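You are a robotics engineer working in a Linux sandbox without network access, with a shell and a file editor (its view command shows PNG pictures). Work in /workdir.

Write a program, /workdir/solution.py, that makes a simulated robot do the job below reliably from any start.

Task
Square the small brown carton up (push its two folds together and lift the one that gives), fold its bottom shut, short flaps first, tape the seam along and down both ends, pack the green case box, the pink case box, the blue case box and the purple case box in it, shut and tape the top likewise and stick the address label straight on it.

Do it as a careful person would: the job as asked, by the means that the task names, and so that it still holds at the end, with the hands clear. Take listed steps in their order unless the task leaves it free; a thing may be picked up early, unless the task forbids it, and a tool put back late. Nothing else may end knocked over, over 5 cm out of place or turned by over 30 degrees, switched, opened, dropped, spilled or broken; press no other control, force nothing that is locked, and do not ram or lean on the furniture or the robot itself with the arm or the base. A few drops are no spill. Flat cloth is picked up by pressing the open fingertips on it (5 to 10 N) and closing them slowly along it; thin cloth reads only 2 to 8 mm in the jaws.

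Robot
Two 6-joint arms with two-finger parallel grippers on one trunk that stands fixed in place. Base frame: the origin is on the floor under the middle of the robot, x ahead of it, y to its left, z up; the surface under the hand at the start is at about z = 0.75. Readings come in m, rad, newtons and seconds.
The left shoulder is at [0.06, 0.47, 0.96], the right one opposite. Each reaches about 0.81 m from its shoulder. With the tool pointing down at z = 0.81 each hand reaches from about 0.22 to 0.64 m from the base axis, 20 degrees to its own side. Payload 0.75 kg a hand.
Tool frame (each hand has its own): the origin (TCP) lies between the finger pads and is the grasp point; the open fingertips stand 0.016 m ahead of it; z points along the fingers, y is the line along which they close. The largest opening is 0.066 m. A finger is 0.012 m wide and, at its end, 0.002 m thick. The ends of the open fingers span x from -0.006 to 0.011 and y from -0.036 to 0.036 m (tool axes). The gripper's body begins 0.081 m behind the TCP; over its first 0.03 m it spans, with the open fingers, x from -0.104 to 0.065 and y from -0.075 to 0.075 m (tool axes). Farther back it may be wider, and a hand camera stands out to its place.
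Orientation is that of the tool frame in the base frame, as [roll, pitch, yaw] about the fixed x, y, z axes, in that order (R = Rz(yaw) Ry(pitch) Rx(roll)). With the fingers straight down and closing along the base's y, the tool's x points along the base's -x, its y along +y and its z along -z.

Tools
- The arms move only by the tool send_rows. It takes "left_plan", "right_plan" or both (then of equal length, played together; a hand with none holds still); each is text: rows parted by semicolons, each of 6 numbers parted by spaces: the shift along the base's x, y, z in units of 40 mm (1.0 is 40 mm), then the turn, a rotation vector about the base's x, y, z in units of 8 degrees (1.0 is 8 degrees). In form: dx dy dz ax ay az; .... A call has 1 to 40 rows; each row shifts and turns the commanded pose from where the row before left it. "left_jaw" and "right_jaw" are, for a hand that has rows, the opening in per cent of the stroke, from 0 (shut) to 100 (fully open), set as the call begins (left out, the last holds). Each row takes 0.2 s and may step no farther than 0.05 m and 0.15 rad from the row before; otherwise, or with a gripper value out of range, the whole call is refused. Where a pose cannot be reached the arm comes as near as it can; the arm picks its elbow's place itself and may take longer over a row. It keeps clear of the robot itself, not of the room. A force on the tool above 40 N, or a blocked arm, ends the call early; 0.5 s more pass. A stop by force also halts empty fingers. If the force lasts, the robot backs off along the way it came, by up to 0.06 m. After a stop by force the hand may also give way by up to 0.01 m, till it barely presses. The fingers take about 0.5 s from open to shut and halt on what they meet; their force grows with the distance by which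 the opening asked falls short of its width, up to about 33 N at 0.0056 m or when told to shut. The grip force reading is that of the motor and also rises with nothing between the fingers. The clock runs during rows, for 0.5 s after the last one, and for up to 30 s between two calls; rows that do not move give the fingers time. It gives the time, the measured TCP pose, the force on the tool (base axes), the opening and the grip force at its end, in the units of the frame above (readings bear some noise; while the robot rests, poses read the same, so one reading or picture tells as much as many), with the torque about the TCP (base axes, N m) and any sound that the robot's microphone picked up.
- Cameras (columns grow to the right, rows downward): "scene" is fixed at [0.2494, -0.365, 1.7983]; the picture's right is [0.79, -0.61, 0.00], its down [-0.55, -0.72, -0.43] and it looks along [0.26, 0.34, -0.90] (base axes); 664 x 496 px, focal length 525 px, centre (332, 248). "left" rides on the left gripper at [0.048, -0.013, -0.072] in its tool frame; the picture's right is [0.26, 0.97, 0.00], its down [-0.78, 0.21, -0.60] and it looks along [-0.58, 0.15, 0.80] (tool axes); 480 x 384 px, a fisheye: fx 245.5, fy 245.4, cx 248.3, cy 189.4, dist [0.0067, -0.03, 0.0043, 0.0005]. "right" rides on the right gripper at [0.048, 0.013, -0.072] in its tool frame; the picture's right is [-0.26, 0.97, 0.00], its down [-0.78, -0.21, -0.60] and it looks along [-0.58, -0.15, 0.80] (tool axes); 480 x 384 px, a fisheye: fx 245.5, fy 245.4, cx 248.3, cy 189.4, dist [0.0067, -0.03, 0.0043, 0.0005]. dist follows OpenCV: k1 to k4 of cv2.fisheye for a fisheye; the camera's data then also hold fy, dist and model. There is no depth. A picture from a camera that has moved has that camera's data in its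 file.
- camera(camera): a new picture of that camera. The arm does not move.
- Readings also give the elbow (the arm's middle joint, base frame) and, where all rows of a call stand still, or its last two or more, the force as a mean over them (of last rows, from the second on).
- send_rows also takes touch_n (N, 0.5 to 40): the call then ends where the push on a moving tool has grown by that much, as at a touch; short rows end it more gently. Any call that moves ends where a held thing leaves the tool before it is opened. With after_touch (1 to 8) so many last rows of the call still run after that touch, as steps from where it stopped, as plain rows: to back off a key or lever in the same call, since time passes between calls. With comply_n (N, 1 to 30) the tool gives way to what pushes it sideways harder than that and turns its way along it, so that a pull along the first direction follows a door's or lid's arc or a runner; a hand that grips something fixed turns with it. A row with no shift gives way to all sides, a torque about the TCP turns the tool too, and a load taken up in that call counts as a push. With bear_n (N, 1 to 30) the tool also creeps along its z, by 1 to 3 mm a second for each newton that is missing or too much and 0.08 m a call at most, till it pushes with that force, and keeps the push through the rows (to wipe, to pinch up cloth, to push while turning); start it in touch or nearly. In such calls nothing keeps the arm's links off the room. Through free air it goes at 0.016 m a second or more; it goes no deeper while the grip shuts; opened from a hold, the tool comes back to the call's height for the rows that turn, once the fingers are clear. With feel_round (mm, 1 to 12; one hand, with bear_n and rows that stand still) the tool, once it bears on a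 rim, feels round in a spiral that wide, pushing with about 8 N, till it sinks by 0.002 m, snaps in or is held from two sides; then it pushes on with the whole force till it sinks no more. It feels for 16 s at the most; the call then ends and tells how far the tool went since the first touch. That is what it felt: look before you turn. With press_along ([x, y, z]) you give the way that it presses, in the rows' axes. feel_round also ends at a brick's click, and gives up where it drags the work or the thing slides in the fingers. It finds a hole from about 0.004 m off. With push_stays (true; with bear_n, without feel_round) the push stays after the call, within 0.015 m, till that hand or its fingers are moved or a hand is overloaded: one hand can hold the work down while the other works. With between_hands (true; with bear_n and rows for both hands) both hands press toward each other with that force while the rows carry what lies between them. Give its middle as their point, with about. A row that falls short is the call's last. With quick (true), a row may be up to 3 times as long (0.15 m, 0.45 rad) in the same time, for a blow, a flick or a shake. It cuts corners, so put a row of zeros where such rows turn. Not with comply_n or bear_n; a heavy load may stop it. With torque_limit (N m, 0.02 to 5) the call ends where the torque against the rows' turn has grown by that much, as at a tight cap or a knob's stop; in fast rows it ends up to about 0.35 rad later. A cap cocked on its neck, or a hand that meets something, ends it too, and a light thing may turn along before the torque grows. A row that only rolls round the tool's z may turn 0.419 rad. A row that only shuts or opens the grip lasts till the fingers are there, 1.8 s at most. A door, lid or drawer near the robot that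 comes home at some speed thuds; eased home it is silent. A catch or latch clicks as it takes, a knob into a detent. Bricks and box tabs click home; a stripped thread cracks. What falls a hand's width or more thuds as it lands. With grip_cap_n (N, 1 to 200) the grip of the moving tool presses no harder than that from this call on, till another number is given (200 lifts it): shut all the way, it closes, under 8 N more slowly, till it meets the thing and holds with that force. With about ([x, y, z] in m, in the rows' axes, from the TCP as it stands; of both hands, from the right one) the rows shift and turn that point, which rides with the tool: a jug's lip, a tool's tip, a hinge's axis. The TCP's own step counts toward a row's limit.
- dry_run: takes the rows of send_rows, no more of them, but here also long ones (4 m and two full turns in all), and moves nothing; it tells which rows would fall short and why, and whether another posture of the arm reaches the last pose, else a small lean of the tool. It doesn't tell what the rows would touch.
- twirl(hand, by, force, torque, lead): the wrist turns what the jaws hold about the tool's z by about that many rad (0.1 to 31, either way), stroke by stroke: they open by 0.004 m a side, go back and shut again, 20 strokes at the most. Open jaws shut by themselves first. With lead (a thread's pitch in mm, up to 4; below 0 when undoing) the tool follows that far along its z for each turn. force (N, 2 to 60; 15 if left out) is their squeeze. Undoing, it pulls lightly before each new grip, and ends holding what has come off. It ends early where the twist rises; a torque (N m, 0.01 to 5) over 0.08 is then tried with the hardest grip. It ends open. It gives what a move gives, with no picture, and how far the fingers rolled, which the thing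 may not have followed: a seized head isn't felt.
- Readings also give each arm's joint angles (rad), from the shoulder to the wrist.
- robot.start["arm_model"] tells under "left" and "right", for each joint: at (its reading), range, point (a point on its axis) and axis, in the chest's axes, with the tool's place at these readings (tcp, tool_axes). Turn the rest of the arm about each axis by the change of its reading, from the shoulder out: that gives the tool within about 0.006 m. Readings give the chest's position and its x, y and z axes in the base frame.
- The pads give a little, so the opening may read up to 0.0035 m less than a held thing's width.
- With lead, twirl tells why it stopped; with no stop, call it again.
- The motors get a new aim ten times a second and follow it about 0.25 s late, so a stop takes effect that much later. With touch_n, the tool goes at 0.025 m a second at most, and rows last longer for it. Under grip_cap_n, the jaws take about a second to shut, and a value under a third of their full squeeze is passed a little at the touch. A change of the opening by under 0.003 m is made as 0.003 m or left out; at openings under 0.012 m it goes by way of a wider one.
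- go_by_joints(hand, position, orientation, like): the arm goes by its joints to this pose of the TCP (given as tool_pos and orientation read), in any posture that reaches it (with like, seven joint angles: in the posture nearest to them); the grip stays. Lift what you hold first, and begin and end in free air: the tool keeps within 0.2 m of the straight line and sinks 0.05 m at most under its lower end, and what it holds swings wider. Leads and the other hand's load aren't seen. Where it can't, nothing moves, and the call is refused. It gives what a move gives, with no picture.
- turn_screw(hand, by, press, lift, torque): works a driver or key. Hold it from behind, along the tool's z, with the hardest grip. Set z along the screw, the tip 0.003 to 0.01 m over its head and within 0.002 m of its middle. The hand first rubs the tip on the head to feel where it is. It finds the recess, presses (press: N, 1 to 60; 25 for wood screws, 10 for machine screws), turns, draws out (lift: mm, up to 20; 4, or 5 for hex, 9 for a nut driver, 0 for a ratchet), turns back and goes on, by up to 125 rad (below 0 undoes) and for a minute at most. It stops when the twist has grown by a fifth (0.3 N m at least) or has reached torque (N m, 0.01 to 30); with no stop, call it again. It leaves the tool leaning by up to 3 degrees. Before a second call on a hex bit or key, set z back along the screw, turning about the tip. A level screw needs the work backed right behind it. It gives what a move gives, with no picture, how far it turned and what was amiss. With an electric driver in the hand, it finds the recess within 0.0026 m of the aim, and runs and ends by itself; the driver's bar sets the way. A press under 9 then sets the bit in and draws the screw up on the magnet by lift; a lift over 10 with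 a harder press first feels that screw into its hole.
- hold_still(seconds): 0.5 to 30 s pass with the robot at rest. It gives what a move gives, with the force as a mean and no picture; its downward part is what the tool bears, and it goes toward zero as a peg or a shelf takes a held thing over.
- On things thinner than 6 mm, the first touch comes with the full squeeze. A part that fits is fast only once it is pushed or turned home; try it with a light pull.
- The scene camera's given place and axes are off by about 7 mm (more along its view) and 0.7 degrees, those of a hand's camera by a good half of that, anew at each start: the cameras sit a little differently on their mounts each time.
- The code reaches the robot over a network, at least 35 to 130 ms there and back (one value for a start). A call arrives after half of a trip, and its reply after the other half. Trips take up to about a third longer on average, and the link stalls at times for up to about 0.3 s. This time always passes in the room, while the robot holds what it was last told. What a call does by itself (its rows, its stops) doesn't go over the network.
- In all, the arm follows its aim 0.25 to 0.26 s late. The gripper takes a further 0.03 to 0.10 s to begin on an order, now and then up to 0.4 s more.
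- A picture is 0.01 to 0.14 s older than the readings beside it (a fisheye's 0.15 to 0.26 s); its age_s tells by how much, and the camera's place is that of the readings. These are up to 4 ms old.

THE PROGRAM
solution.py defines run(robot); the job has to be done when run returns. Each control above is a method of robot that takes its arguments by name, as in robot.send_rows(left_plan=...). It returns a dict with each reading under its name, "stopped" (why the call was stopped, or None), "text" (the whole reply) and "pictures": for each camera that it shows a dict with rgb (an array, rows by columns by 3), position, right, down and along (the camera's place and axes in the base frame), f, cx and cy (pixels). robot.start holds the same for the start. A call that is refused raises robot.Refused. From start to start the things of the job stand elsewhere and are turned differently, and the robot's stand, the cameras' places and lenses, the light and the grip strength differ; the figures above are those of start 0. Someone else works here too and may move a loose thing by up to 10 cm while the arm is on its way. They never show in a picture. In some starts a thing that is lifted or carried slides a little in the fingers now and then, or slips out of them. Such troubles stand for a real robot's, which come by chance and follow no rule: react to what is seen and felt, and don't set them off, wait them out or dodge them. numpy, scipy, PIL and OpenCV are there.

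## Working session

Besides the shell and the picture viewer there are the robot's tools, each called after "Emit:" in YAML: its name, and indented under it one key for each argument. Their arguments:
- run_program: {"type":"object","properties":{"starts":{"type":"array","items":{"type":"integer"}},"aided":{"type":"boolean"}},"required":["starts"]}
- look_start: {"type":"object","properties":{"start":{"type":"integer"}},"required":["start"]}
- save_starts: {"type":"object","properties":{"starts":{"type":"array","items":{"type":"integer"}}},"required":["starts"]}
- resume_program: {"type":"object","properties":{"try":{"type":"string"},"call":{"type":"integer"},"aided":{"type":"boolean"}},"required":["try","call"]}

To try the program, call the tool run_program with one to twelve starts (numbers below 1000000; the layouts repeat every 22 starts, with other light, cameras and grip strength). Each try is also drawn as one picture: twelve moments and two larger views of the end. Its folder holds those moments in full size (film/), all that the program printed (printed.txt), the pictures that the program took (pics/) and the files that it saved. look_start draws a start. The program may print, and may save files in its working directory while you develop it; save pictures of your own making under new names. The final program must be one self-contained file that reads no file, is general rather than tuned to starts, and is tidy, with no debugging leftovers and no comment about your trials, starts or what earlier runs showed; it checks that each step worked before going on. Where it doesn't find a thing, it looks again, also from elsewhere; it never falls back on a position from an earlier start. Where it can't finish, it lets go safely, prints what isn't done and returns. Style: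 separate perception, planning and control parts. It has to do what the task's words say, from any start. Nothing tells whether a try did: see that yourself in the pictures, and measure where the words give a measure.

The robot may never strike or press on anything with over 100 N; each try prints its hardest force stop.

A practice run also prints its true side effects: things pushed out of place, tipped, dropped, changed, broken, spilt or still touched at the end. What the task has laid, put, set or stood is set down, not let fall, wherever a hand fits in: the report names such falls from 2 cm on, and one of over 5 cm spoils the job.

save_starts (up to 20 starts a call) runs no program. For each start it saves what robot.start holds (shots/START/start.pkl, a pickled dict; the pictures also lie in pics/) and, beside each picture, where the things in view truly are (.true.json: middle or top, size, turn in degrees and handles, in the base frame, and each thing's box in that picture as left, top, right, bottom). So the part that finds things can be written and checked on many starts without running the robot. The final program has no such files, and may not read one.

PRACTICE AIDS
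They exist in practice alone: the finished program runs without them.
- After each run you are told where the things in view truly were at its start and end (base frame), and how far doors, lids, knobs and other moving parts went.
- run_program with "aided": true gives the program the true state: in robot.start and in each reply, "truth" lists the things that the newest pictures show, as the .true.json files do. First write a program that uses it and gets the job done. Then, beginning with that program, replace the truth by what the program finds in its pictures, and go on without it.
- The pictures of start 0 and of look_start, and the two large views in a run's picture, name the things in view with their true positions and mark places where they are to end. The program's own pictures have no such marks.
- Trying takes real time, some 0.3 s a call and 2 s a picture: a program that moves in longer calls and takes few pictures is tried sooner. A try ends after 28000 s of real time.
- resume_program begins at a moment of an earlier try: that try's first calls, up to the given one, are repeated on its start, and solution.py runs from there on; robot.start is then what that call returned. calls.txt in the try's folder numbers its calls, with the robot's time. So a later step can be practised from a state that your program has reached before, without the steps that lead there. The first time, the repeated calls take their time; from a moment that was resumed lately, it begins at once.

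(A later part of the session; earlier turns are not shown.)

```bash
cd /workdir && cat final/f_looking.py final/g_boxes.py
```

```text
# ======================================================================================
# Looking about
# ======================================================================================

PARKED = {'left': np.array([-0.05, -0.6, 1.8, 0, 1.7, 0]), 'right': np.array([-0.3, -0.6, 1.8, 0, 1.7, 0])}
# Views over the table: x and y of the spot looked at, then the camera's distance, bearing, elevation and roll.
ROUND = {'left': [(0.46, 0.22, 0.40, 150, 70, 0), (0.60, 0.10, 0.42, 160, 48, 25), (0.42, -0.04, 0.40, 95, 48, -30),
                  (0.42, 0.14, 0.36, 70, 66, -35), (0.46, 0.06, 0.38, 175, 58, 45)],
         'right': [(0.50, -0.48, 0.42, 180, 68, 0), (0.60, -0.16, 0.42, 200, 48, -25), (0.42, -0.04, 0.40, 265, 48, 30),
                   (0.44, -0.24, 0.36, 290, 66, 35), (0.48, -0.40, 0.38, 160, 58, -45)]}
LYING_DOUBT = np.array([0.004, 0.004, 0, 3, 0, 0])


class Scout:
    """Takes the pictures that keep the estimate up to date. `lying` names the things that lie on the table."""

    def __init__(self, body):
        self.body, self.world, self.lying, self.view = body, body.world, set(BUILD), None
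        self.surveyed = False

    def look(self, camera, sought=None):
        """Takes in a picture, looks in it for things that aren't where they were, and gives the verdicts."""
        self.view = self.body.view(camera)
        verdict = self.world.learn(self.view)
        lost = [name for name in sorted(self.lying)
                if name not in self.world or (verdict[name] is False and (camera == 'scene' or name == sought))]
        if (camera == 'scene' or any(verdict.values())) and sum(self.world.find(self.view, name) for name in lost):
            verdict = self.world.learn(self.view)
        return verdict

    def park(self, *hands):
        for arm in (self.body.arms[hand] for hand in hands):
            rest = PARKED[arm.hand] if arm.load is None else arm.load.rest
            if rest is not None and np.abs(arm.goal - rest).max() > 0.01:
                self.body.travel(arm.hand, rest)

    def look_from(self, hand, x, y, distance, bearing, elevation, roll, height=TABLE, sought=None):
        def make(more, steeper):
            return [looking(hand, np.array([x, y, height]), distance + more, bearing, elevation + steeper, roll)]

        options = [(10 * more + 0.02 * abs(steeper), more, steeper) for more in (0, 0.04, 0.09) for steeper in (0, -10, 10)]
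        try:
            self.body.approach(hand, make, options, WIDE, least=0.03)
        except NoRoom:
            return {}
        self.body.move(rest=0.4, jaws={hand: WIDE})
        return self.look(hand, sought)

    def survey(self):
        """Finds all things, and learns from them how the cameras and the joints are off."""
        self.park(*HANDS)
        self.look('scene')
        for _ in range(2):
            for hand in HANDS:
                for spot in ROUND[hand]:
                    self.look_from(hand, *spot)
                self.park(hand)
            self.look('scene')
            missing = [name for name in BUILD if name not in self.world]
            if not missing and max(self.world.unsure(hand) for hand in HANDS) < 1.0:
                break
        if missing:
            raise Trouble('not found: ' + ', '.join(missing))
        self.surveyed = True

    def sees(self, name, doubt, *cameras):
        """Doubts a thing's numbers anew and tells whether any of the cameras finds it there."""
        self.world.expect(name, self.world[name], doubt)
        return any([self.look(camera, name).get(name) for camera in cameras])

    def locate(self, name, doubt=LYING_DOUBT):
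        """Makes sure where a thing is: from above, then with free hands out of the way, then with their cameras."""
        if self.sees(name, doubt, 'scene'):
            return
        self.park(*HANDS)
        if self.sees(name, 2.5 * np.array(doubt), 'scene'):
            return
        self.search(name)

    def search(self, name):
        """Has the free hands' cameras look all over the table for a thing."""
        for hand in [hand for hand in HANDS if self.body.arms[hand].load is None]:
            seen = any(self.look_from(hand, *spot, sought=name).get(name) for spot in ROUND[hand])
            self.park(hand)
            if seen and self.look('scene').get(name) is not False:
                return
        raise Trouble(f'the {name} is not to be seen')

    def examine(self, doubt):
        """Finds the carton from above, and then has each free hand look at it from its own side."""
        self.locate('carton', np.maximum(doubt, carton_doubt(place=0.025, yaw=6)))
        for hand in HANDS:
            if self.body.arms[hand].load is None:
                x, y, height = Carton(self.world['carton']).middle
                self.look_from(hand, x, y, 0.34, 118 * SIDE[hand], 38, 0, height + 0.03)


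    def take_stock(self):
        """After trouble: finds the things on the table again, and measures the carton anew."""
        self.park(*HANDS)
        if not self.surveyed:
            return
        self.look('scene')
        for name in sorted(self.lying - set(self.world.things)):
            self.search(name)
        flat = Carton(self.world['carton']).shear < -45
        self.examine(carton_doubt(place=0.012, yaw=4, shear=5, upper=8 * (not flat)))

# ======================================================================================
# The steps: moving the boxes
# ======================================================================================

BOX_GRIP, BOX_WEIGHT = 12, 0.8
GAP_UNDER_BOX = 0.008
PACKING_TILT = 19
FLAT_THICKNESS = 0.008
HELD_DOUBT = (0.005, 0.001, 0.005, 2.5, 7, 2.5)
LEANS = (0, -15, 15, -30, 30, -45, 45, -55, 55)
CARRYING_LAZINESS = 0.6


def box_grip(lean, flip, skew=0):
    """The tool's pose in a box's frame: the jaws close on its long sides, a little above its middle."""
    return with_tip((0, 0, 0.002), rx(skew) @ ry(lean) @ frame(-Z, flip * Y))


def backed(pose, back, up=0.0):
    return shifted(pose, Z * up - pose[1][:, 2] * back)


def corners(shape):
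    p = shape.panels
    return np.concatenate([p[:, 0] + a * p[:, 1] + b * p[:, 2] for a in (0, 0.25, 0.5, 0.75, 1) for b in (0, 0.5, 1)])


class Skill:
    """What the steps have in common."""

    def __init__(self, body, scout):
        self.body, self.scout, self.world, self.arms = body, scout, body.world, body.arms

    @property
    def carton(self):
        return Carton(self.world['carton'])

    @property
    def doubt(self):
        """How far the standing carton's numbers may be off."""
        upper = self.carton.upper
        return carton_doubt(place=0.008, yaw=3, shear=4 if upper.max() < 45 else 1.5, upper=2 * (upper.min() < 85))

    def refine(self, doubt, *cameras):
        """With the hands near it: makes sure that the carton is still there, and takes up its place more closely."""
        before = self.carton
        if not self.scout.sees('carton', doubt, *cameras) or norm(self.carton.middle - before.middle) > 0.014:
            raise Trouble('the carton is not where it was')

    def confirm(self):
        """Makes sure, as far as the arms let it be seen from above, that the carton has not been moved."""
        trial = copy.deepcopy(self.world)
        trial.expect('carton', trial['carton'], carton_doubt(place=0.006, yaw=2))
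        if trial.learn(self.body.view('scene'))['carton'] is False or norm(trial['carton'][:2] - self.carton.middle[:2]) > 0.009:
            raise Trouble('the carton is not where it was')

    def holding(self, hand, pose):
        """The tool's pose at which the held thing has that pose."""
        return compose(pose, inverse(self.arms[hand].load.pose))

    def _lost(self, hand):
        """Tells whether the load has left the fingers; if so, it is to be looked for on the table."""
        arm = self.arms[hand]
        if arm.load is None or arm.load.name == 'label' or arm.gap > 0.015:
            return False
        self.scout.lying.add(arm.load.name)
        self.world.fallen.add(arm.load.name)
        arm.load = None
        return True

    def _check_grip(self, hand):
        if self._lost(hand):
            raise Trouble(f'the {hand} hand has lost what it held')

    def check_load(self, hand, camera=None, doubt=HELD_DOUBT, backdrop=None):
        """Makes sure that the hand still holds its load. Takes up how that lies in the fingers, and tells whether it could."""
        self.body.move(**{hand: []}, rest=0.4)
        self._check_grip(hand)
        arm = self.arms[hand]
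        load = arm.load
        pose = fit_held(self.body.view(camera or hand), load.shape, compose(arm.pose, load.pose), inverse(load.pose)[0], doubt, backdrop)
        if pose is not None:
            load.pose = compose(inverse(arm.pose), pose)
        return pose is not None

    def back_off(self, hand):
        """Ends any push, lets go of what is no load, and draws the hand back by the clearest of a few ways."""
        body, arm = self.body, self.arms[hand]
        body.move(**{hand: []}, rest=1.0)
        self._lost(hand)
        if np.abs(arm.joints - PARKED[hand]).max() < 0.2:
            return
        arm.goal, arm.trim = arm.joints, np.zeros(6)
        body.move(0.03, **{hand: arm.goal}, jaws={hand: max(arm.opening, min(arm.gap + 0.014, WIDE))} if arm.load is None else {}, rest=0.4)
        room, here = body.room(hand), arm.wanted
        ways = [nearest(hand, backed(here, back, up), arm.goal) for back, up in ((0.05, 0.01), (0.04, 0.03), (0.02, 0.05), (0, 0.06))]
        ways = [q for q in ways if q is not None and np.abs(q - arm.goal).max() < 0.8]
        if ways:
            body.move(0.03, **{hand: max(ways, key=lambda q: room.clearance(q) + room.clearance((q + arm.goal) / 2))})

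    def drag(self, hand, name, spot, goal, force):
        """Presses two open fingertips on a spot of a thing's top and slides it to the goal (x, y, yaw)."""
        now = self.world[name]
        middle, swing = np.r_[now[:2], 0], goal[2] - now[3]

        def make(bearing, pitch, roll, push=0):
            axes = pointing(rz(bearing) @ X, pitch, roll)
            path = [with_tip(middle + share * np.r_[goal[:2] - now[:2], 0] + rz(share * swing) @ (spot - middle),
                             rz(share * swing) @ axes) for share in (0, 0.5, 1)]
            way = np.r_[unit(goal[:2] - now[:2]) * 0.3, -1]
            on = [(*shifted(pose, Z * 0.004), push * (way if k else -Z)) for k, pose in enumerate(path)]
            return [shifted(path[0], Z * 0.04), shifted(path[0], Z * 0.012), *on, shifted(path[-1], Z * 0.04)]

        across = [now[3] + 90 + side + k for side in (0, 180) for k in (0, -15, 15)] if name in COLOURS else range(-90, 91, 15)
        options = [((90 - pitch) / 15, bearing, pitch, roll) for bearing in across for pitch in (88, 80, 72, 62, 50, 40)
                   for roll in (0, 180)]
        arguments = self.body.approach(hand, make, options, 0.05, without=[name])
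        poses = make(*arguments, force)
        self.body.move(**{hand: poses[1]})
        self.body.settle(hand)
        self.body.move(0.03, **{hand: poses[2]}, rest=0.4)
        self.body.move(0.04, 15, **{hand: poses[3:5]}, rest=0.4)
        self.body.move(0.04, **{hand: [(*self.arms[hand].pose, -0.5 * force * Z), shifted(self.arms[hand].pose, Z * 0.05)]})
        now[[0, 1, 3]] = goal
        return now


class Boxes(Skill):
    """Picks boxes up and sets them down."""

    def __init__(self, body, scout):
        super().__init__(body, scout)
        self.packed, self.widths = [], {}

    def _to_box(self, colour, lean, flip, skew):
        grip = compose(rigid_pose(self.world[colour]), box_grip(lean, flip, skew))
        return [backed(grip, 0.03, 0.025), backed(grip, 0.005, 0.022), grip, shifted(grip, Z * 0.06)]

    @staticmethod
    def _to_place(held, numbers):
        down = compose(rigid_pose(numbers), inverse(held))
        return [shifted(down, Z * 0.06), shifted(down, Z * GAP_UNDER_BOX)]

    def _grips_to(self, hand, colour, places):
        """The grips by which the hand can take the box up and set it down at one of the places. Those cost
        least that need little turning of the joints in between, which keeps the box low and steady."""
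        room, grips = self.body.room(hand, [colour, OTHER[hand]], WIDE), []
        for lean, flip in itertools.product(LEANS, (1, -1)):
            with contextlib.suppress(NoRoom):
                skews = [(abs(lean) / 90 + abs(skew) / 15, lean, flip, skew) for skew in (0, -9, 9)]
                grip, q, cost = choose(room, functools.partial(self._to_box, colour), skews, PARKED[hand], 0.002)
                setting_down = functools.partial(self._to_place, inverse(box_grip(lean, flip)))
                grips.append((cost + choose(room, setting_down, places, q, 0.005, laziness=CARRYING_LAZINESS)[2], *grip))
        return grips

    def pick(self, hand, colour, grips):
        """Takes the box up by one of those grips; tells whether it lay there and is held now."""
        body, arm = self.body, self.arms[hand]
        before = self.world[colour]
        grip = body.approach(hand, functools.partial(self._to_box, colour), grips, WIDE, 0.002, without=[colour])
        body.settle(hand, within=0.003, tries=1)
        if not self.scout.sees(colour, LYING_DOUBT, hand, 'scene'):
            self.scout.locate(colour)
            return False
        if norm(self.world[colour][:2] - before[:2]) > 0.015 or abs(wrap(self.world[colour][3] - before[3])) > 10:
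            return False
        poses = self._to_box(colour, *grip)
        body.move(**{hand: poses[1]})
        body.settle(hand)
        body.move(0.04, **{hand: poses[2]})
        body.settle(hand, within=0.003, tries=1)
        body.move(jaws={hand: 0}, grip=BOX_GRIP, rest=1.2)
        if abs(arm.gap - before[6]) > 0.005:
            body.move(jaws={hand: WIDE}, rest=0.6)
            body.move(**{hand: poses[3]})
            self.world.forget(colour)
            self.world.fallen.add(colour)
            raise Trouble(f'the {colour} box was not gripped')
        held = compose(inverse(arm.pose), rigid_pose(self.world[colour]))
        arm.load = Load(colour, (held[0] * [1, 0, 1], box_grip(*grip[:2])[1].T), Shape.block((0, 0, 0), box_size(before[6]), colour),
                        box_balls(before[6]), BOX_WEIGHT)
        self.widths[colour] = before[6]
        self.world.forget(colour)
        self.scout.lying.discard(colour)
        body.move(**{hand: poses[3]})
        return True

    def put(self, hand, places):
        """Sets the held box on the table at the best of the places, each a cost and the box's numbers."""
        body, arm = self.body, self.arms[hand]
        make = functools.partial(self._to_place, arm.load.pose)
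        (numbers,), q, _ = choose(body.room(hand, opening=WIDE), make, places, arm.goal, 0.002, laziness=CARRYING_LAZINESS)
        body.travel(hand, q)
        above, near = make(numbers)
        body.move(**{hand: near})
        body.settle(hand, within=0.003, tries=1)
        body.move(0.03, **{hand: shifted(near, -Z * (GAP_UNDER_BOX + 0.002))})
        body.move(jaws={hand: WIDE}, rest=0.6)
        self.world.expect(arm.load.name, numbers, LYING_DOUBT)
        self.scout.lying.add(arm.load.name)
        arm.load = None
        body.move(**{hand: above})

    def _places(self, hand, colour):
        """Free places for a box: aside for the left hand, and between the hands for the right one.
        The flat carton serves as a place, too."""
        if hand == 'left':
            spots = [(4 * abs(x - 0.4) + 3 * y, x, y) for x in (0.33, 0.40, 0.47, 0.54) for y in (0.44, 0.50, 0.56, 0.62)]
        else:
            spots = [(6 * abs(y - 0.02), x, y) for x in (0.34, 0.38, 0.42) for y in np.arange(-0.04, 0.13, 0.03)]
        others = [name for name in self.world.things if name not in (colour, 'carton')]
        width = self.world[colour][6] if colour in self.world else self.widths[colour]
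        shape, card, places = Shape.joined([self.world.shape(name) for name in others]), self.world.shape('carton'), []
        for (cost, x, y), swing in itertools.product(spots, (0, -15, 15) if hand == 'left' else range(-90, 90, 15)):
            box = resting_box(x, y, heading([x, y, 0] - shoulder('left')) + swing, width)
            points = corners(BUILD[colour](box))
            to_card = card.distance(points[points[:, 2] < TABLE + 0.001] + Z * FLAT_THICKNESS)
            if (shape.distance(points).min() > 0.018 and all(norm(self.world[name][:2] - [x, y]) > 0.115 for name in others)
                    and (to_card.min() > 0.018 or to_card.max() < 0.006)):
                box[2] += FLAT_THICKNESS * (to_card.max() < 0.006)
                places += [(cost + abs(swing) / 60, box + [0, 0, 0, half, 0, 0, 0]) for half in (0, 180)]
        return places

    def _draw_near(self, colour):
        """Slides a box that no hand can grip toward a shoulder, as far as there is room."""
        now = self.world[colour]
        others = Shape.joined([self.world.shape(name) for name in self.world.things if name != colour])
        tried = []
        for hand in HANDS:
            away = np.r_[now[:2], 0] - shoulder(hand) * [1, 1, 0]
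            for bearing, swing in itertools.product(range(-60, 61, 20), (0, -20, 20)):
                for length in np.arange(0.02, 0.17, 0.02):
                    goal = now + np.r_[-rz(bearing) @ unit(away) * length, swing * min(1, length / 0.06), 0, 0, 0]
                    if others.distance(corners(BUILD[colour](goal))).min() < 0.012:
                        break
                    line = goal[:3] - shoulder(hand)
                    reach = math.hypot(*line[:2]) - 0.13 * abs(cos(goal[3] - heading(line))) ** 3
                    tried.append((max(reach, 0.53) + 0.1 * length + 0.5 * norm(away), hand, goal[[0, 1, 3]]))
        for _, hand, goal in sorted(tried, key=lambda t: t[0])[:12]:
            self.scout.park(OTHER[hand])
            try:
                self.world.expect(colour, self.drag(hand, colour, now[:3] + Z * (now[2] - TABLE), goal, 4), 3 * LYING_DOUBT)
            except NoRoom:
                continue
            self.scout.park(hand)
            return self.scout.locate(colour, 3 * LYING_DOUBT)
        raise Trouble(f'the {colour} box cannot be reached')

    def in_way(self, depth=1.0):
        """The boxes on the table, less far ahead than `depth`, that don't lie aside yet."""
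        lying = [colour for colour in COLOURS if colour in self.world]
        return sorted((c for c in lying if self.world[c][0] < depth and self.world[c][1] < 0.39), key=lambda c: -self.world[c][1])

    def clear_away(self, depth=1.0):
        """Moves those boxes to the left, out of the way."""
        for _ in range(16):
            if not self.in_way(depth):
                return
            for hand, colour in itertools.product(HANDS, self.in_way(depth)):
                places = self._places(hand, colour)
                grips = self._grips_to(hand, colour, places)
                if grips:
                    self.scout.park(OTHER[hand])
                    if self.pick(hand, colour, grips):
                        self.put(hand, places)
                        self.scout.look('scene')
                    break
            else:
                self._draw_near(self.in_way(depth)[0])
        raise Trouble('the boxes could not be cleared away')

    def set_down_held(self):
        for hand, arm in self.arms.items():
            if arm.load is not None and arm.load.name in COLOURS:
                self.put(hand, self._places(hand, arm.load.name))

    def _into_slot(self, slot, width, held, half):
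        """The way down into a corner of the carton. The box is tilted so that the hand stays between the flaps."""
        carton, poses = self.carton, []
        height = TABLE + 2 * CARD + box_size(width) @ [0, sin(PACKING_TILT), cos(PACKING_TILT)] / 2
        for along, near, up, tilt in ((0.04, 0.02, 0.20, 0.3), (0.058, 0.032, 0.125, 1), (0.058, 0.030, 0.075, 1),
                                      (0.058, 0.028, 0.04, 1), (0.058, 0.032, GAP_UNDER_BOX, 1)):
            middle = np.r_[carton.at(along * slot[0], near * slot[1], 0)[:2], height + up]
            axes = rz(carton.yaw + 90) @ rx(PACKING_TILT * tilt * slot[1]) @ rz(half)
            poses.append(compose((middle, axes), inverse(held)))
        return poses

    def pack(self, colour):
        """Sets a box into the next corner of the open carton."""
        body, arm, ways = self.body, self.arms['left'], [(0, 0), (0, 180)]
        slot = ((-1, -1), (-1, 1), (1, -1), (1, 1))[len(self.packed)]
        width = self.world[colour][6]

        def fitting(lean):
            make = functools.partial(self._into_slot, slot, width, inverse(box_grip(lean, 1)))
            try:
                return choose(Room('left', hand_balls('left', width + 0.008), [self.carton.shape]), make, ways, PARKED['left'], 0, 0.008)[2]
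            except NoRoom:
                return np.inf

        costs = {lean: fitting(lean) + abs(lean) / 60 for lean in range(-30, 31, 6)}
        grips = [(cost, lean * flip, flip, 0) for lean, cost in costs.items() if cost < np.inf for flip in (1, -1)]
        if not grips:
            raise NoRoom('the left hand finds no way into the carton')
        if not any(self.pick('left', colour, grips) for _ in range(4)):
            raise Trouble(f'the {colour} box was not gripped')
        self.scout.locate('carton', STANDING_DOUBT * carton_doubt(place=1, yaw=1))
        room = body.room('left', COLOURS, width + 0.002)
        (half,), q, _ = choose(room, functools.partial(self._into_slot, slot, width, arm.load.pose), ways, arm.goal, -0.003, 0.008)
        body.travel('left', q)
        self.check_load('left')
        self.confirm()
        poses = self._into_slot(slot, width, arm.load.pose, half)
        body.move(left=poses[:2])
        body.settle('left')
        body.move(0.04, left=poses[2:])
        body.settle('left', within=0.003, tries=1)
        body.move(0.02, left=shifted(poses[-1], -Z * (GAP_UNDER_BOX + 0.001)))
        self._check_grip('left')
        body.move(jaws={'left': width + 0.010}, rest=0.8)
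        arm.load = None
        self.packed.append(colour)
        body.move(0.05, left=poses[::-1])
```

```bash
cd /workdir && cat final/h_erecting.py final/i_folding.py
```

```text
# ======================================================================================
# The steps: squaring the carton up, standing it on end, sliding it and turning it over
# ======================================================================================

FOLDING_STATION = (0.415, -0.10, 0.0)
PACKING_STATION = (0.405, 0.05, 0.0)
TAPING_STATION = (0.435, -0.16, 55.0)
CORNER_JAWS = 0.040
FLAT_DOUBT = carton_doubt(place=0.004, yaw=1.5)
TUBE_DOUBT = carton_doubt(place=0.012, yaw=4, shear=6, upper=2, lower=2)
STANDING_DOUBT = carton_doubt(place=0.012, yaw=4, shear=3, upper=2, lower=2)


class Erecting(Skill):
    """Brings the carton into shape and into place."""

    def room_for(self, cartons):
        """How near the other things come to the carton in any of those states."""
        others = Shape.joined([self.world.shape(name) for name in self.scout.lying - {'carton'}])
        return min(others.distance(corners(carton.shape)).min() for carton in cartons)

    @staticmethod
    def opened(flat, angle, shift=0.0):
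        """The lying carton with its end walls at that angle to the table, the wall under it shifted along."""
        slide = flat.along * (HALF_WIDTH * (-sin(flat.shear) - cos(angle)) + shift)
        return flat.but(place=(flat.middle + slide)[:2], shear=angle - 90)

    def _shift(self, flat):
        """How far the carton is slid along as it opens, for the right hand to reach over it."""
        return min(0.0, -0.14 - self.opened(flat, 90).middle[1])

    def _squaring_cost(self, flat):
        states = [flat] + [self.opened(flat, angle, self._shift(flat)) for angle in (60, 90, 135)]
        right_tip = flat.middle - flat.along * 0.23
        gun = self.world.shape('gun').distance(right_tip[None] + Z * 0.02)[0]
        return (max(0, 1 - self.room_for(states) / 0.025) * 4 + max(0, 1 - gun / 0.05) * 4 + abs(flat.yaw) / 12
                + abs(flat.middle[0] - 0.42) / 0.04 + max(0, abs(flat.middle[1] + 0.19) - 0.04) / 0.04)

    def better_place(self):
        """The flat carton where both hands reach it and it has room to open, unless it lies about as well now."""
        flat = self.carton
        goals = [flat.but(place=(x, y), yaw=0) for x in (0.385, 0.40, 0.42) for y in np.arange(-0.28, -0.05, 0.03)]
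        goal = min(goals, key=lambda g: self._squaring_cost(g) + 3 * norm(g.middle - flat.middle))
        return goal if self._squaring_cost(flat) > self._squaring_cost(goal) + 0.8 else None

    def place_flat(self):
        self.scout.park('left')
        self.scout.locate('carton', FLAT_DOUBT)
        flat, goal = self.carton, self.better_place()
        if goal:
            spot = np.r_[(flat.middle - flat.along * 0.02)[:2], TABLE + 2 * CARD]
            self.world.expect('carton', self.drag('right', 'carton', spot, np.r_[goal.middle[:2], 0], 9), FLAT_DOUBT)
            self.scout.park('right')
            self.scout.locate('carton', FLAT_DOUBT * 4)

    def square(self):
        """The left fingers stop the fold that lies on the table while the right ones push the other fold toward
        it and lift it. The walls are then bent well past upright, so that they spring back to square."""
        body, flat = self.body, self.carton
        shift, along = self._shift(flat), flat.along

        def foot(offset):
            return np.r_[self.opened(self.carton, 90).middle[:2], TABLE] + along * offset

        def stop(lean, moved=0.0, height=0.0):
            axes = frame(-flat.up * 0.18 - along * sin(lean) - Z * cos(lean), -flat.up)
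            return with_tip(foot(HALF_LENGTH + 0.006 + moved + felt['left']) + Z * height, axes)

        def lifter(angle, lean, moved=0.0, height=0.0, contact=0.011):
            fold = foot(moved + felt['right'] - HALF_LENGTH - 0.17 * cos(angle)) + Z * (0.005 + 0.17 * sin(angle) + height)
            axes = frame(along * sin(lean) - Z * cos(lean) - flat.up * np.interp(angle, (25, 90), (0, 0.25)), flat.up)
            return fold - axes @ [-0.006 - 0.287 * contact, 0, TIP - contact], axes

        def both(angle, force, lean=5, share=0.0, stop_lean=24, stop_press=10.0, press=0.0, height=0.0):
            left = (*stop(stop_lean, shift * share, 0.003 * (share > 0)), -along * force - Z * stop_press)
            return left, (*lifter(angle, lean, shift * share, height), along * force - Z * press)

        def go(*steps, speed=0.05):
            body.move(speed, 25, left=[left for left, _ in steps], right=[right for _, right in steps])

        def outside(height):
            return {'left': stop(24, 0.008, height), 'right': lifter(2, 5, -0.008, height)}

        felt = dict.fromkeys(HANDS, 0.0)
        for hand in HANDS:
            body.approach(hand, lambda: [outside(0.05)[hand], outside(0.015)[hand]], [(0,)], 0)
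        self.refine(FLAT_DOUBT, 'left', 'right', 'scene')
        body.move(**outside(0.012))
        body.settle(*HANDS)
        body.move(0.02, **{hand: (*pose, -2 * Z) for hand, pose in outside(0).items()})
        go(both(2, 7, stop_press=2, press=2), speed=0.02)
        felt = {hand: (arm.pose[0] - arm.wanted[0]) @ along for hand, arm in self.arms.items()}
        go(both(2, 12, press=1), both(5, 16), both(9, 18), both(14, 20), both(20, 20), both(27, 14), speed=0.035)
        go(both(38, 9, stop_press=4))
        if (self.arms['right'].pose[0] - self.arms['right'].wanted[0]) @ along > 0.006:
            raise Trouble('the fold did not give')
        go(both(45, 7, 0, 0.45, stop_press=0), both(55, 6, -8, 1, 30, 0), both(65, 5, -18, 1, 36, 0, 2),
           both(74, 4, -25, 1, 44, 0, 4), both(80, 3, -30, 1, 50, 0, 6, -0.002), both(88, 3, -32, 1, 50, 0, 10, -0.004))
        away = stop(50, shift + 0.03, 0.015)
        body.move(left=[away, shifted(away, along * 0.09 + Z * 0.05)])
        over = [(*lifter(angle, -32, shift, -0.004), along * 3 - Z * 10) for angle in (97, 105, 113, 120, 128, 137)]
        body.move(0.04, right=over, rest=7)
        back = ((130, -30, 0), (118, -30, 0), (105, -28, 0), (95, -20, 0.002), (84, -10, 0.01))
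        body.move(0.025, right=[lifter(angle, lean, shift, height) for angle, lean, height in back])
        body.move(right=shifted(self.arms['right'].wanted, -along * 0.04 + Z * 0.05))
        self.world.expect('carton', self.opened(self.carton, 90, shift).numbers, TUBE_DOUBT)
        self.scout.park(*HANDS)
        self.scout.locate('carton', TUBE_DOUBT)

    def stand_up(self):
        """Pinches the topmost bottom flap, lifts the carton by it and swings it upright about its far lower edge."""
        body, tube, arm = self.body, self.carton, self.arms['right']
        goal = self.station(tube.but(roll=0, shear=0), FOLDING_STATION)
        foot = goal.at(0, HALF_WIDTH + 0.002, -LONG_RIM - FLAP)
        to_pinch = np.array([0.174, 0, 0.105 + LONG_RIM + FLAP])

        def make(yaw, flip, last_bend):
            def hand(place, carton_yaw, roll, bend):
                return place, rz(carton_yaw) @ ry(roll + bend) @ rx(yaw) @ frame(-Z, flip * X)

            start = self.carton.at(0, -0.087, 0.105)
            hanging = foot + rz(goal.yaw) @ ry(-38) @ to_pinch + Z * 0.012
            poses = [hand(start + (hanging - start) * [share, share, min(1, 1.2 * share)], tube.yaw + (goal.yaw - tube.yaw) * share,
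                          52 * share - 90, 12 * (1 - share)) for share in np.linspace(0, 1, 5)]
            poses += [hand(foot + rz(goal.yaw) @ ry(38 * share - 38) @ (to_pinch - X * 0.05 * sin(last_bend * share)) - Z * 0.002,
                           goal.yaw, 38 * share - 38, -last_bend * share) for share in np.linspace(0, 1, 5)]
            return [backed(poses[0], 0.075), *poses, backed(poses[-1], 0.065)]

        options = [(abs(yaw - 25) / 40 + bend / 15, yaw, flip, bend) for yaw in (15, 25, 35, 45) for flip in (1, -1) for bend in (0, 8, 16)]
        arguments = body.approach('right', make, options, 0.046, without=['carton'])
        self.refine(TUBE_DOUBT / 3, 'right', 'scene')
        poses = make(*arguments)
        body.move(right=poses[:2])
        body.settle('right')
        body.move(jaws={'right': 0}, grip=10, rest=1.4)
        body.move(0.06, 17, right=poses[2:-1], rest=0.4)
        body.move(jaws={'right': 0.05}, rest=0.6)
        body.move(right=poses[-1], grip=200)
        self.world.expect('carton', goal.numbers, STANDING_DOUBT)
        self.scout.park('right')
        self.scout.locate('carton', STANDING_DOUBT)

    def station(self, carton, wish):
        """The carton at that station (x, y, yaw), or as near to it as other things allow."""
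        tried = [carton.but(place=(wish[0] + dx, wish[1] + dy), yaw=wish[2]) for dx in (0, -0.015) for dy in (0, -0.02, -0.04, 0.02, 0.04)]
        return min(tried, key=lambda c: max(0, 0.03 - self.room_for([c])) * 4 + norm(c.middle[:2] - wish[:2]))

    def stands_at(self, wish):
        now, goal = self.carton, self.station(self.carton, wish)
        return norm(goal.middle - now.middle) < 0.014 and abs(goal.yaw - now.yaw) < 5

    def slide(self, wish):
        """Takes the standing carton between both hands and slides it to the station."""
        self.scout.examine(self.doubt)
        if not self.stands_at(wish):
            self._slide(self.station(self.carton, wish))
            self.scout.examine(self.doubt)

    def _carry(self, goal, stages, holds, options, opening):
        """Both hands take the carton through the stages: each a share of the way to the goal, a lift, a gap between
        fingers and card, and a squeeze. `holds(hand, carton, gap, *option)` gives a hand's pose and way of pushing."""
        body, chosen = self.body, {}

        def states(start):
            turned = np.r_[np.ones(5), np.zeros(9)] * (goal.numbers - start.numbers)
            return [Carton(start.numbers + turned * share).but(lift=lift) for share, lift, _, _ in stages]

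        def way(hand, cartons, *option):
            held = [holds(hand, carton, gap, *option) for carton, (_, _, gap, _) in zip(cartons, stages)]
            return [(*pose, push * force) for (pose, push), (*_, force) in zip(held, stages)]

        cartons = states(self.carton)
        for hand in HANDS:
            make = functools.partial(way, hand, cartons)
            fit = clear_options(hand, make, options(hand), [carton.shape for carton in cartons], opening, 0.002, 0.02)
            chosen[hand] = body.approach(hand, make, fit, opening, without=['carton', OTHER[hand]])
        self.confirm()
        body.settle(*HANDS)
        ways = {hand: way(hand, states(self.carton), *chosen[hand]) for hand in HANDS}
        body.move(0.03, **{hand: poses[1] for hand, poses in ways.items()}, rest=0.4)
        body.move(0.04, 18, **{hand: poses[2:-2] for hand, poses in ways.items()})
        body.move(0.02, **{hand: poses[-2:] for hand, poses in ways.items()})
        goal = goal if goal.roll == 0 else goal.but(roll=0, shear=-goal.shear, upper=goal.lower[[0, 3, 2, 1]], lower=90)
        self.world.expect('carton', goal.numbers, self.world.doubt('carton'))
        self.scout.park(*HANDS)

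    @staticmethod
    def _clasp(hand, carton, gap, roll, pitch):
        """Both open fingertips on an end wall. They grip card only if they stand nearly square on it."""
        out = carton.along * SIDE[hand]
        axes = rz(carton.yaw) @ ry(carton.roll) @ pointing(-Y * SIDE[hand], pitch * cos(carton.roll), roll)
        to_open_end = 0.022 * (1 if carton.upper.sum() < carton.lower.sum() else -1)
        return with_tip(carton.at(SIDE[hand] * (HALF_LENGTH + CARD + gap), 0, to_open_end), axes), -out

    @staticmethod
    def _corner(hand, carton, gap, bearing, follow, pitch, roll):
        """The half-open jaws astride an upright corner: the left far one or the right near one."""
        normals = SIDE[hand] * np.array([carton.along, -carton.near])
        corner = carton.at(0, 0, 0.025 * (carton.lower.min() > 45)) + np.array([HALF_LENGTH + CARD, HALF_WIDTH + CARD]) @ normals
        axes = pointing(rz(bearing + follow * carton.yaw) @ Y * -SIDE[hand], pitch, roll)
        for normal in normals:
            outer = np.sign(axes[:, 1] @ normal) * CORNER_JAWS / 2
            corner = corner + normal * (gap - min(axes @ [x, outer, 0] @ normal for x in (-0.006, 0.011)))
        return with_tip(corner, axes), level(carton.middle - corner)

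    def _slide(self, goal):
        """A carton that is turned far is beyond a clasp and is taken by its corners, if flaps keep it square."""
        now = self.carton
        stages = [(0, 0, 0.018, 0), *[(share, 0, 0, 7) for share in (0, 0.25, 0.5, 0.75, 1, 1)], (1, 0, 0.018, 0)]
        loose = max(now.upper.max(), now.lower.max()) < 45
        if loose or max(abs(now.yaw), abs(goal.yaw)) < 20:
            try:
                return self._carry(goal, stages, self._clasp, lambda hand: [(0, roll, 7) for roll in (0, 30, -30)], WIDE)
            except NoRoom:
                if loose:
                    raise

        def options(hand):
            for option in itertools.product(range(-50, 11, 10), (1, 0.7), (25, 35, 45, 55), (0, 20, 40, 60)):
                across = [self._corner(hand, carton, 0, *option)[0][1][:, 1] @ carton.out[:2].T for carton in (now, goal)]
                skew = max(abs(heading(v * np.sign(v[0])) - 45) for v in across)
                if skew < 24:
                    yield (skew / 20 + abs(option[3]) / 80 + (option[2] > 45) / 2, *option)

        self._carry(goal, stages, self._corner, options, CORNER_JAWS)

    def turn_over(self):
        """Clasps the end walls between both hands' open fingertips, lifts the carton and rolls it half round."""
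        self.scout.examine(self.doubt)
        goal = self.station(self.carton, PACKING_STATION).but(roll=180)
        rolls = np.arange(0, 181, 15)
        high = math.hypot(LONG_RIM + FLAP, HALF_WIDTH + CARD) + 0.015
        lifts = [high + TABLE - self.carton.but(roll=roll).middle[2] for roll in rolls]
        stages = [(0, 0, 0.02, 0), (0, 0, 0, 9), *[(roll / 180, lift, 0, 9) for roll, lift in zip(rolls, lifts)],
                  (1, 0.008, 0, 9), (1, -0.002, 0, 9), (1, -0.002, 0.02, 0)]
        options = [(abs(pitch) / 10, roll, pitch) for roll in range(-180, 180, 30) for pitch in (0, 6)]
        self._carry(goal, stages, self._clasp, lambda hand: options, WIDE)
        self.scout.locate('carton', self.doubt)

# ======================================================================================
# The steps: folding the flaps
# ======================================================================================

END_FLAP = {'left': LEFT, 'right': RIGHT}
FOLDED_DOUBT = carton_doubt(place=0.008, yaw=3, shear=2, upper=2)
SET_SHARE = 0.6
SETTING_TIME = 12


class Folding(Skill):
    """Creased card springs back, and the light carton slides from any push that nothing balances. So the flaps
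    are bent in pairs or with the carton pressed down, and held until the creases have set."""

    def _inspect(self, expected, **more):
        """Takes the hands off and measures how the carton has come out."""
        self.world.expect('carton', expected.numbers, FOLDED_DOUBT)
        self.scout.park(*HANDS)
        self.scout.examine(FOLDED_DOUBT + carton_doubt(**more))

    def short_flaps(self, deepest):
        """Bends both short flaps far in at once, so that they come to rest nearly level."""
        body = self.body
        self.scout.examine(STANDING_DOUBT / 2)

        def push(hand, angle, gap=0.0, force=3.5):
            tip, normal = self.carton.on_flap(END_FLAP[hand], angle, 0.062, 0.0035 + gap)
            way = -level(self.carton.out[END_FLAP[hand]])
            return (*with_tip(tip, pointing(way, np.interp(angle, (0, 90, 140), (40, 48, 61)))), -normal * force * (gap == 0))

        def both(*steps, speed=0.05, rest=0.0):
            body.move(speed, rest=rest, **{hand: [push(hand, *step) for step in steps] for hand in HANDS})

        first = self.carton.upper[[LEFT, RIGHT]].min()
        for hand in HANDS:
            body.approach(hand, lambda: [push(hand, first, 0.022), push(hand, deepest)], [(0,)], 0, without=['carton'])
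        self.confirm()
        both((first, 0.012))
        body.settle(*HANDS)
        if first < 30:
            both((first, 0, 0), (15,), (30,), (45,), (60,), (45, 0, 1), (28, 0, 0), (45,))
        both(*[(angle,) for angle in np.linspace(max(first, 60), deepest, 6)], rest=0.4)
        body.wait(SETTING_TIME)
        both((deepest - 15, 0, 2), (100, 0, 1), (80, 0, 0), (60, 0.02), (40, 0.04))
        self._inspect(self.carton.but(short=SET_SHARE * deepest, shear=0), short=6)
        if self.carton.upper[[LEFT, RIGHT]].min() < SET_SHARE * deepest - 14:
            raise Trouble('the short flaps did not stay down')

    def _fork(self, inset, height, roll, opening=WIDE, force=0.0):
        """The left hand astride the near flap's end: one fingertip is over the short flap, the other outside."""
        carton = self.carton
        tip = carton.at(HALF_LENGTH - inset, HALF_WIDTH - 0.042 - roll * 4e-5, LONG_RIM + height)
        return (*with_tip(tip, pointing(-carton.along, 30, -roll), opening / 2 + 0.001), -Z * force)

    def _thumb(self, height, force=0.0, inset=0.028):
        """The right fingertips over the short flap at their end."""
        carton = self.carton
        return (*with_tip(carton.at(inset - HALF_LENGTH, -0.025, LONG_RIM + height), pointing(carton.along, 34)), -Z * force)

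    def bend_near_flap(self):
        """Both hands press the short flaps down while the left one rolls the near flap in over them."""
        body, fork, thumb = self.body, self._fork, self._thumb
        rolls = (35, 48, 60, 75, 90, 102)
        body.approach('right', lambda: [thumb(0.05), thumb(-0.008)], [(0,)], 0, without=['carton'])
        body.approach('left', lambda: [fork(-0.02, 0.06, 15), fork(0.028, 0, 25), *[fork(0.028, 0, roll) for roll in rolls],
                                       fork(-0.045, 0.02, 75)], [(0,)], WIDE, without=['carton'])
        self.confirm()
        body.move(left=[fork(-0.01, 0.05, 15), fork(0.022, 0.035, 15)], right=[thumb(0.04), thumb(0.035)])
        body.settle(*HANDS)
        body.move(0.04, left=[fork(0.028, 0.006, 20), fork(0.028, -0.004, 25, force=15)], right=[thumb(0.006), thumb(-0.007, 12)])
        body.move(0.05, 20, left=[fork(0.028, -0.004, roll, force=15) for roll in rolls])
        for opening in (0.057, 0.048, 0.040):
            body.move(jaws={'left': opening}, left=fork(0.028, -0.004, rolls[-1], opening, 15), grip=200, rest=0.4)
        body.wait(8)
        body.move(right=thumb(-0.007, 16), left=fork(0.028, -0.002, 98, 0.040, 2))
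        body.move(jaws={'left': WIDE}, left=fork(0.028, 0.005, 90), rest=0.4)
        body.move(left=[fork(0, 0.008, 82), fork(-0.045, 0.02, 75)])
        body.move(0.04, right=[thumb(-0.002), thumb(0.03, 0, 0.01), thumb(0.05, 0, -0.03)])
        self._inspect(self.carton.but(upper=[87, 39, 87, self.carton.upper[FAR]]), upper=[0, 6, 0, 0])
        if self.carton.upper[NEAR] < 26:
            raise Trouble('the near flap did not bend')

    def long_flaps(self):
        """The left hand shuts the near flap while the right one stops the carton by the far flap. Then the left
        hand presses the carton down while the right one shuts the far flap."""
        body, before, flaps = self.body, self.carton, {'left': NEAR, 'right': FAR}

        def way(hand, steps, yaw, pitch, roll):
            """Each step: the angles of the near and the far flap, the gap to them, and the pushes on them."""
            poses, carton = [], self.carton
            for near, far, gap, *forces in steps:
                angle, force = (near, forces[0]) if hand == 'left' else (far, forces[1])
                tip, normal = carton.on_flap(flaps[hand], max(angle, carton.upper[flaps[hand]]), 0.055, 0.002 + gap)
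                axes = pointing(rz(yaw) @ carton.along * -SIDE[hand], pitch, roll)
                balance = carton.near * forces[1] * cos(far) * (hand == 'left' and near == 90)
                poses.append((*with_tip(tip + carton.along * 0.006 * SIDE[hand], axes), -normal * force - balance))
            return poses

        def both(*steps):
            body.move(0.04, **{hand: way(hand, steps, *chosen[hand]) for hand in HANDS})

        options = {'left': [(0, yaw, pitch, roll) for yaw in (30, 45) for pitch in (42, 50) for roll in (70, -70)],
                   'right': [(abs(yaw - 10) / 30 + abs(pitch - 42) / 30, yaw, pitch, roll)
                             for yaw in (0, 10, 20) for pitch in (35, 42, 50) for roll in (0, 25)]}
        passed = [(*step, 0, 0) for step in ((0, 0, 0.035), (0, 0, 0), (90, 0, 0), (90, 25, 0), (90, 50, 0), (90, 90, 0), (50, 50, 0.02))]
        shapes = [before.but(long=np.maximum(step[:2], before.upper[[NEAR, FAR]])).shape for step in passed]
        chosen = {}
        for hand in HANDS:
            make = functools.partial(way, hand, passed)
            fit = clear_options(hand, make, options[hand], shapes, 0, 0.006, 0.06)
            chosen[hand] = body.approach(hand, make, fit, 0, without=['carton'])
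        self.confirm()
        both((0, 0, 0.018, 0, 0))
        body.settle(*HANDS)
        both((0, 0, 0, 0, 0), *[(angle, 2, 0, angle / 20, 1.5) for angle in range(50, 91, 10)], (90, 2, 0, 14, 1.5))
        both(*[(90, angle, 0, 14, 5.5) for angle in range(10, 91, 10)], (90, 90, 0, 8, 8))
        body.wait(SETTING_TIME)
        both(*[(angle, angle, gap, force, force)
               for angle, gap, force in ((90, 0, 5), (78, 0, 3), (66, 0, 1.5), (54, 0.002, 0), (48, 0.025, 0))])
        self._inspect(self.carton.but(short=88, long=SET_SHARE * 90), long=3)
        if self.carton.upper[[NEAR, FAR]].min() < 44:
            raise Trouble('the long flaps did not stay down')
```

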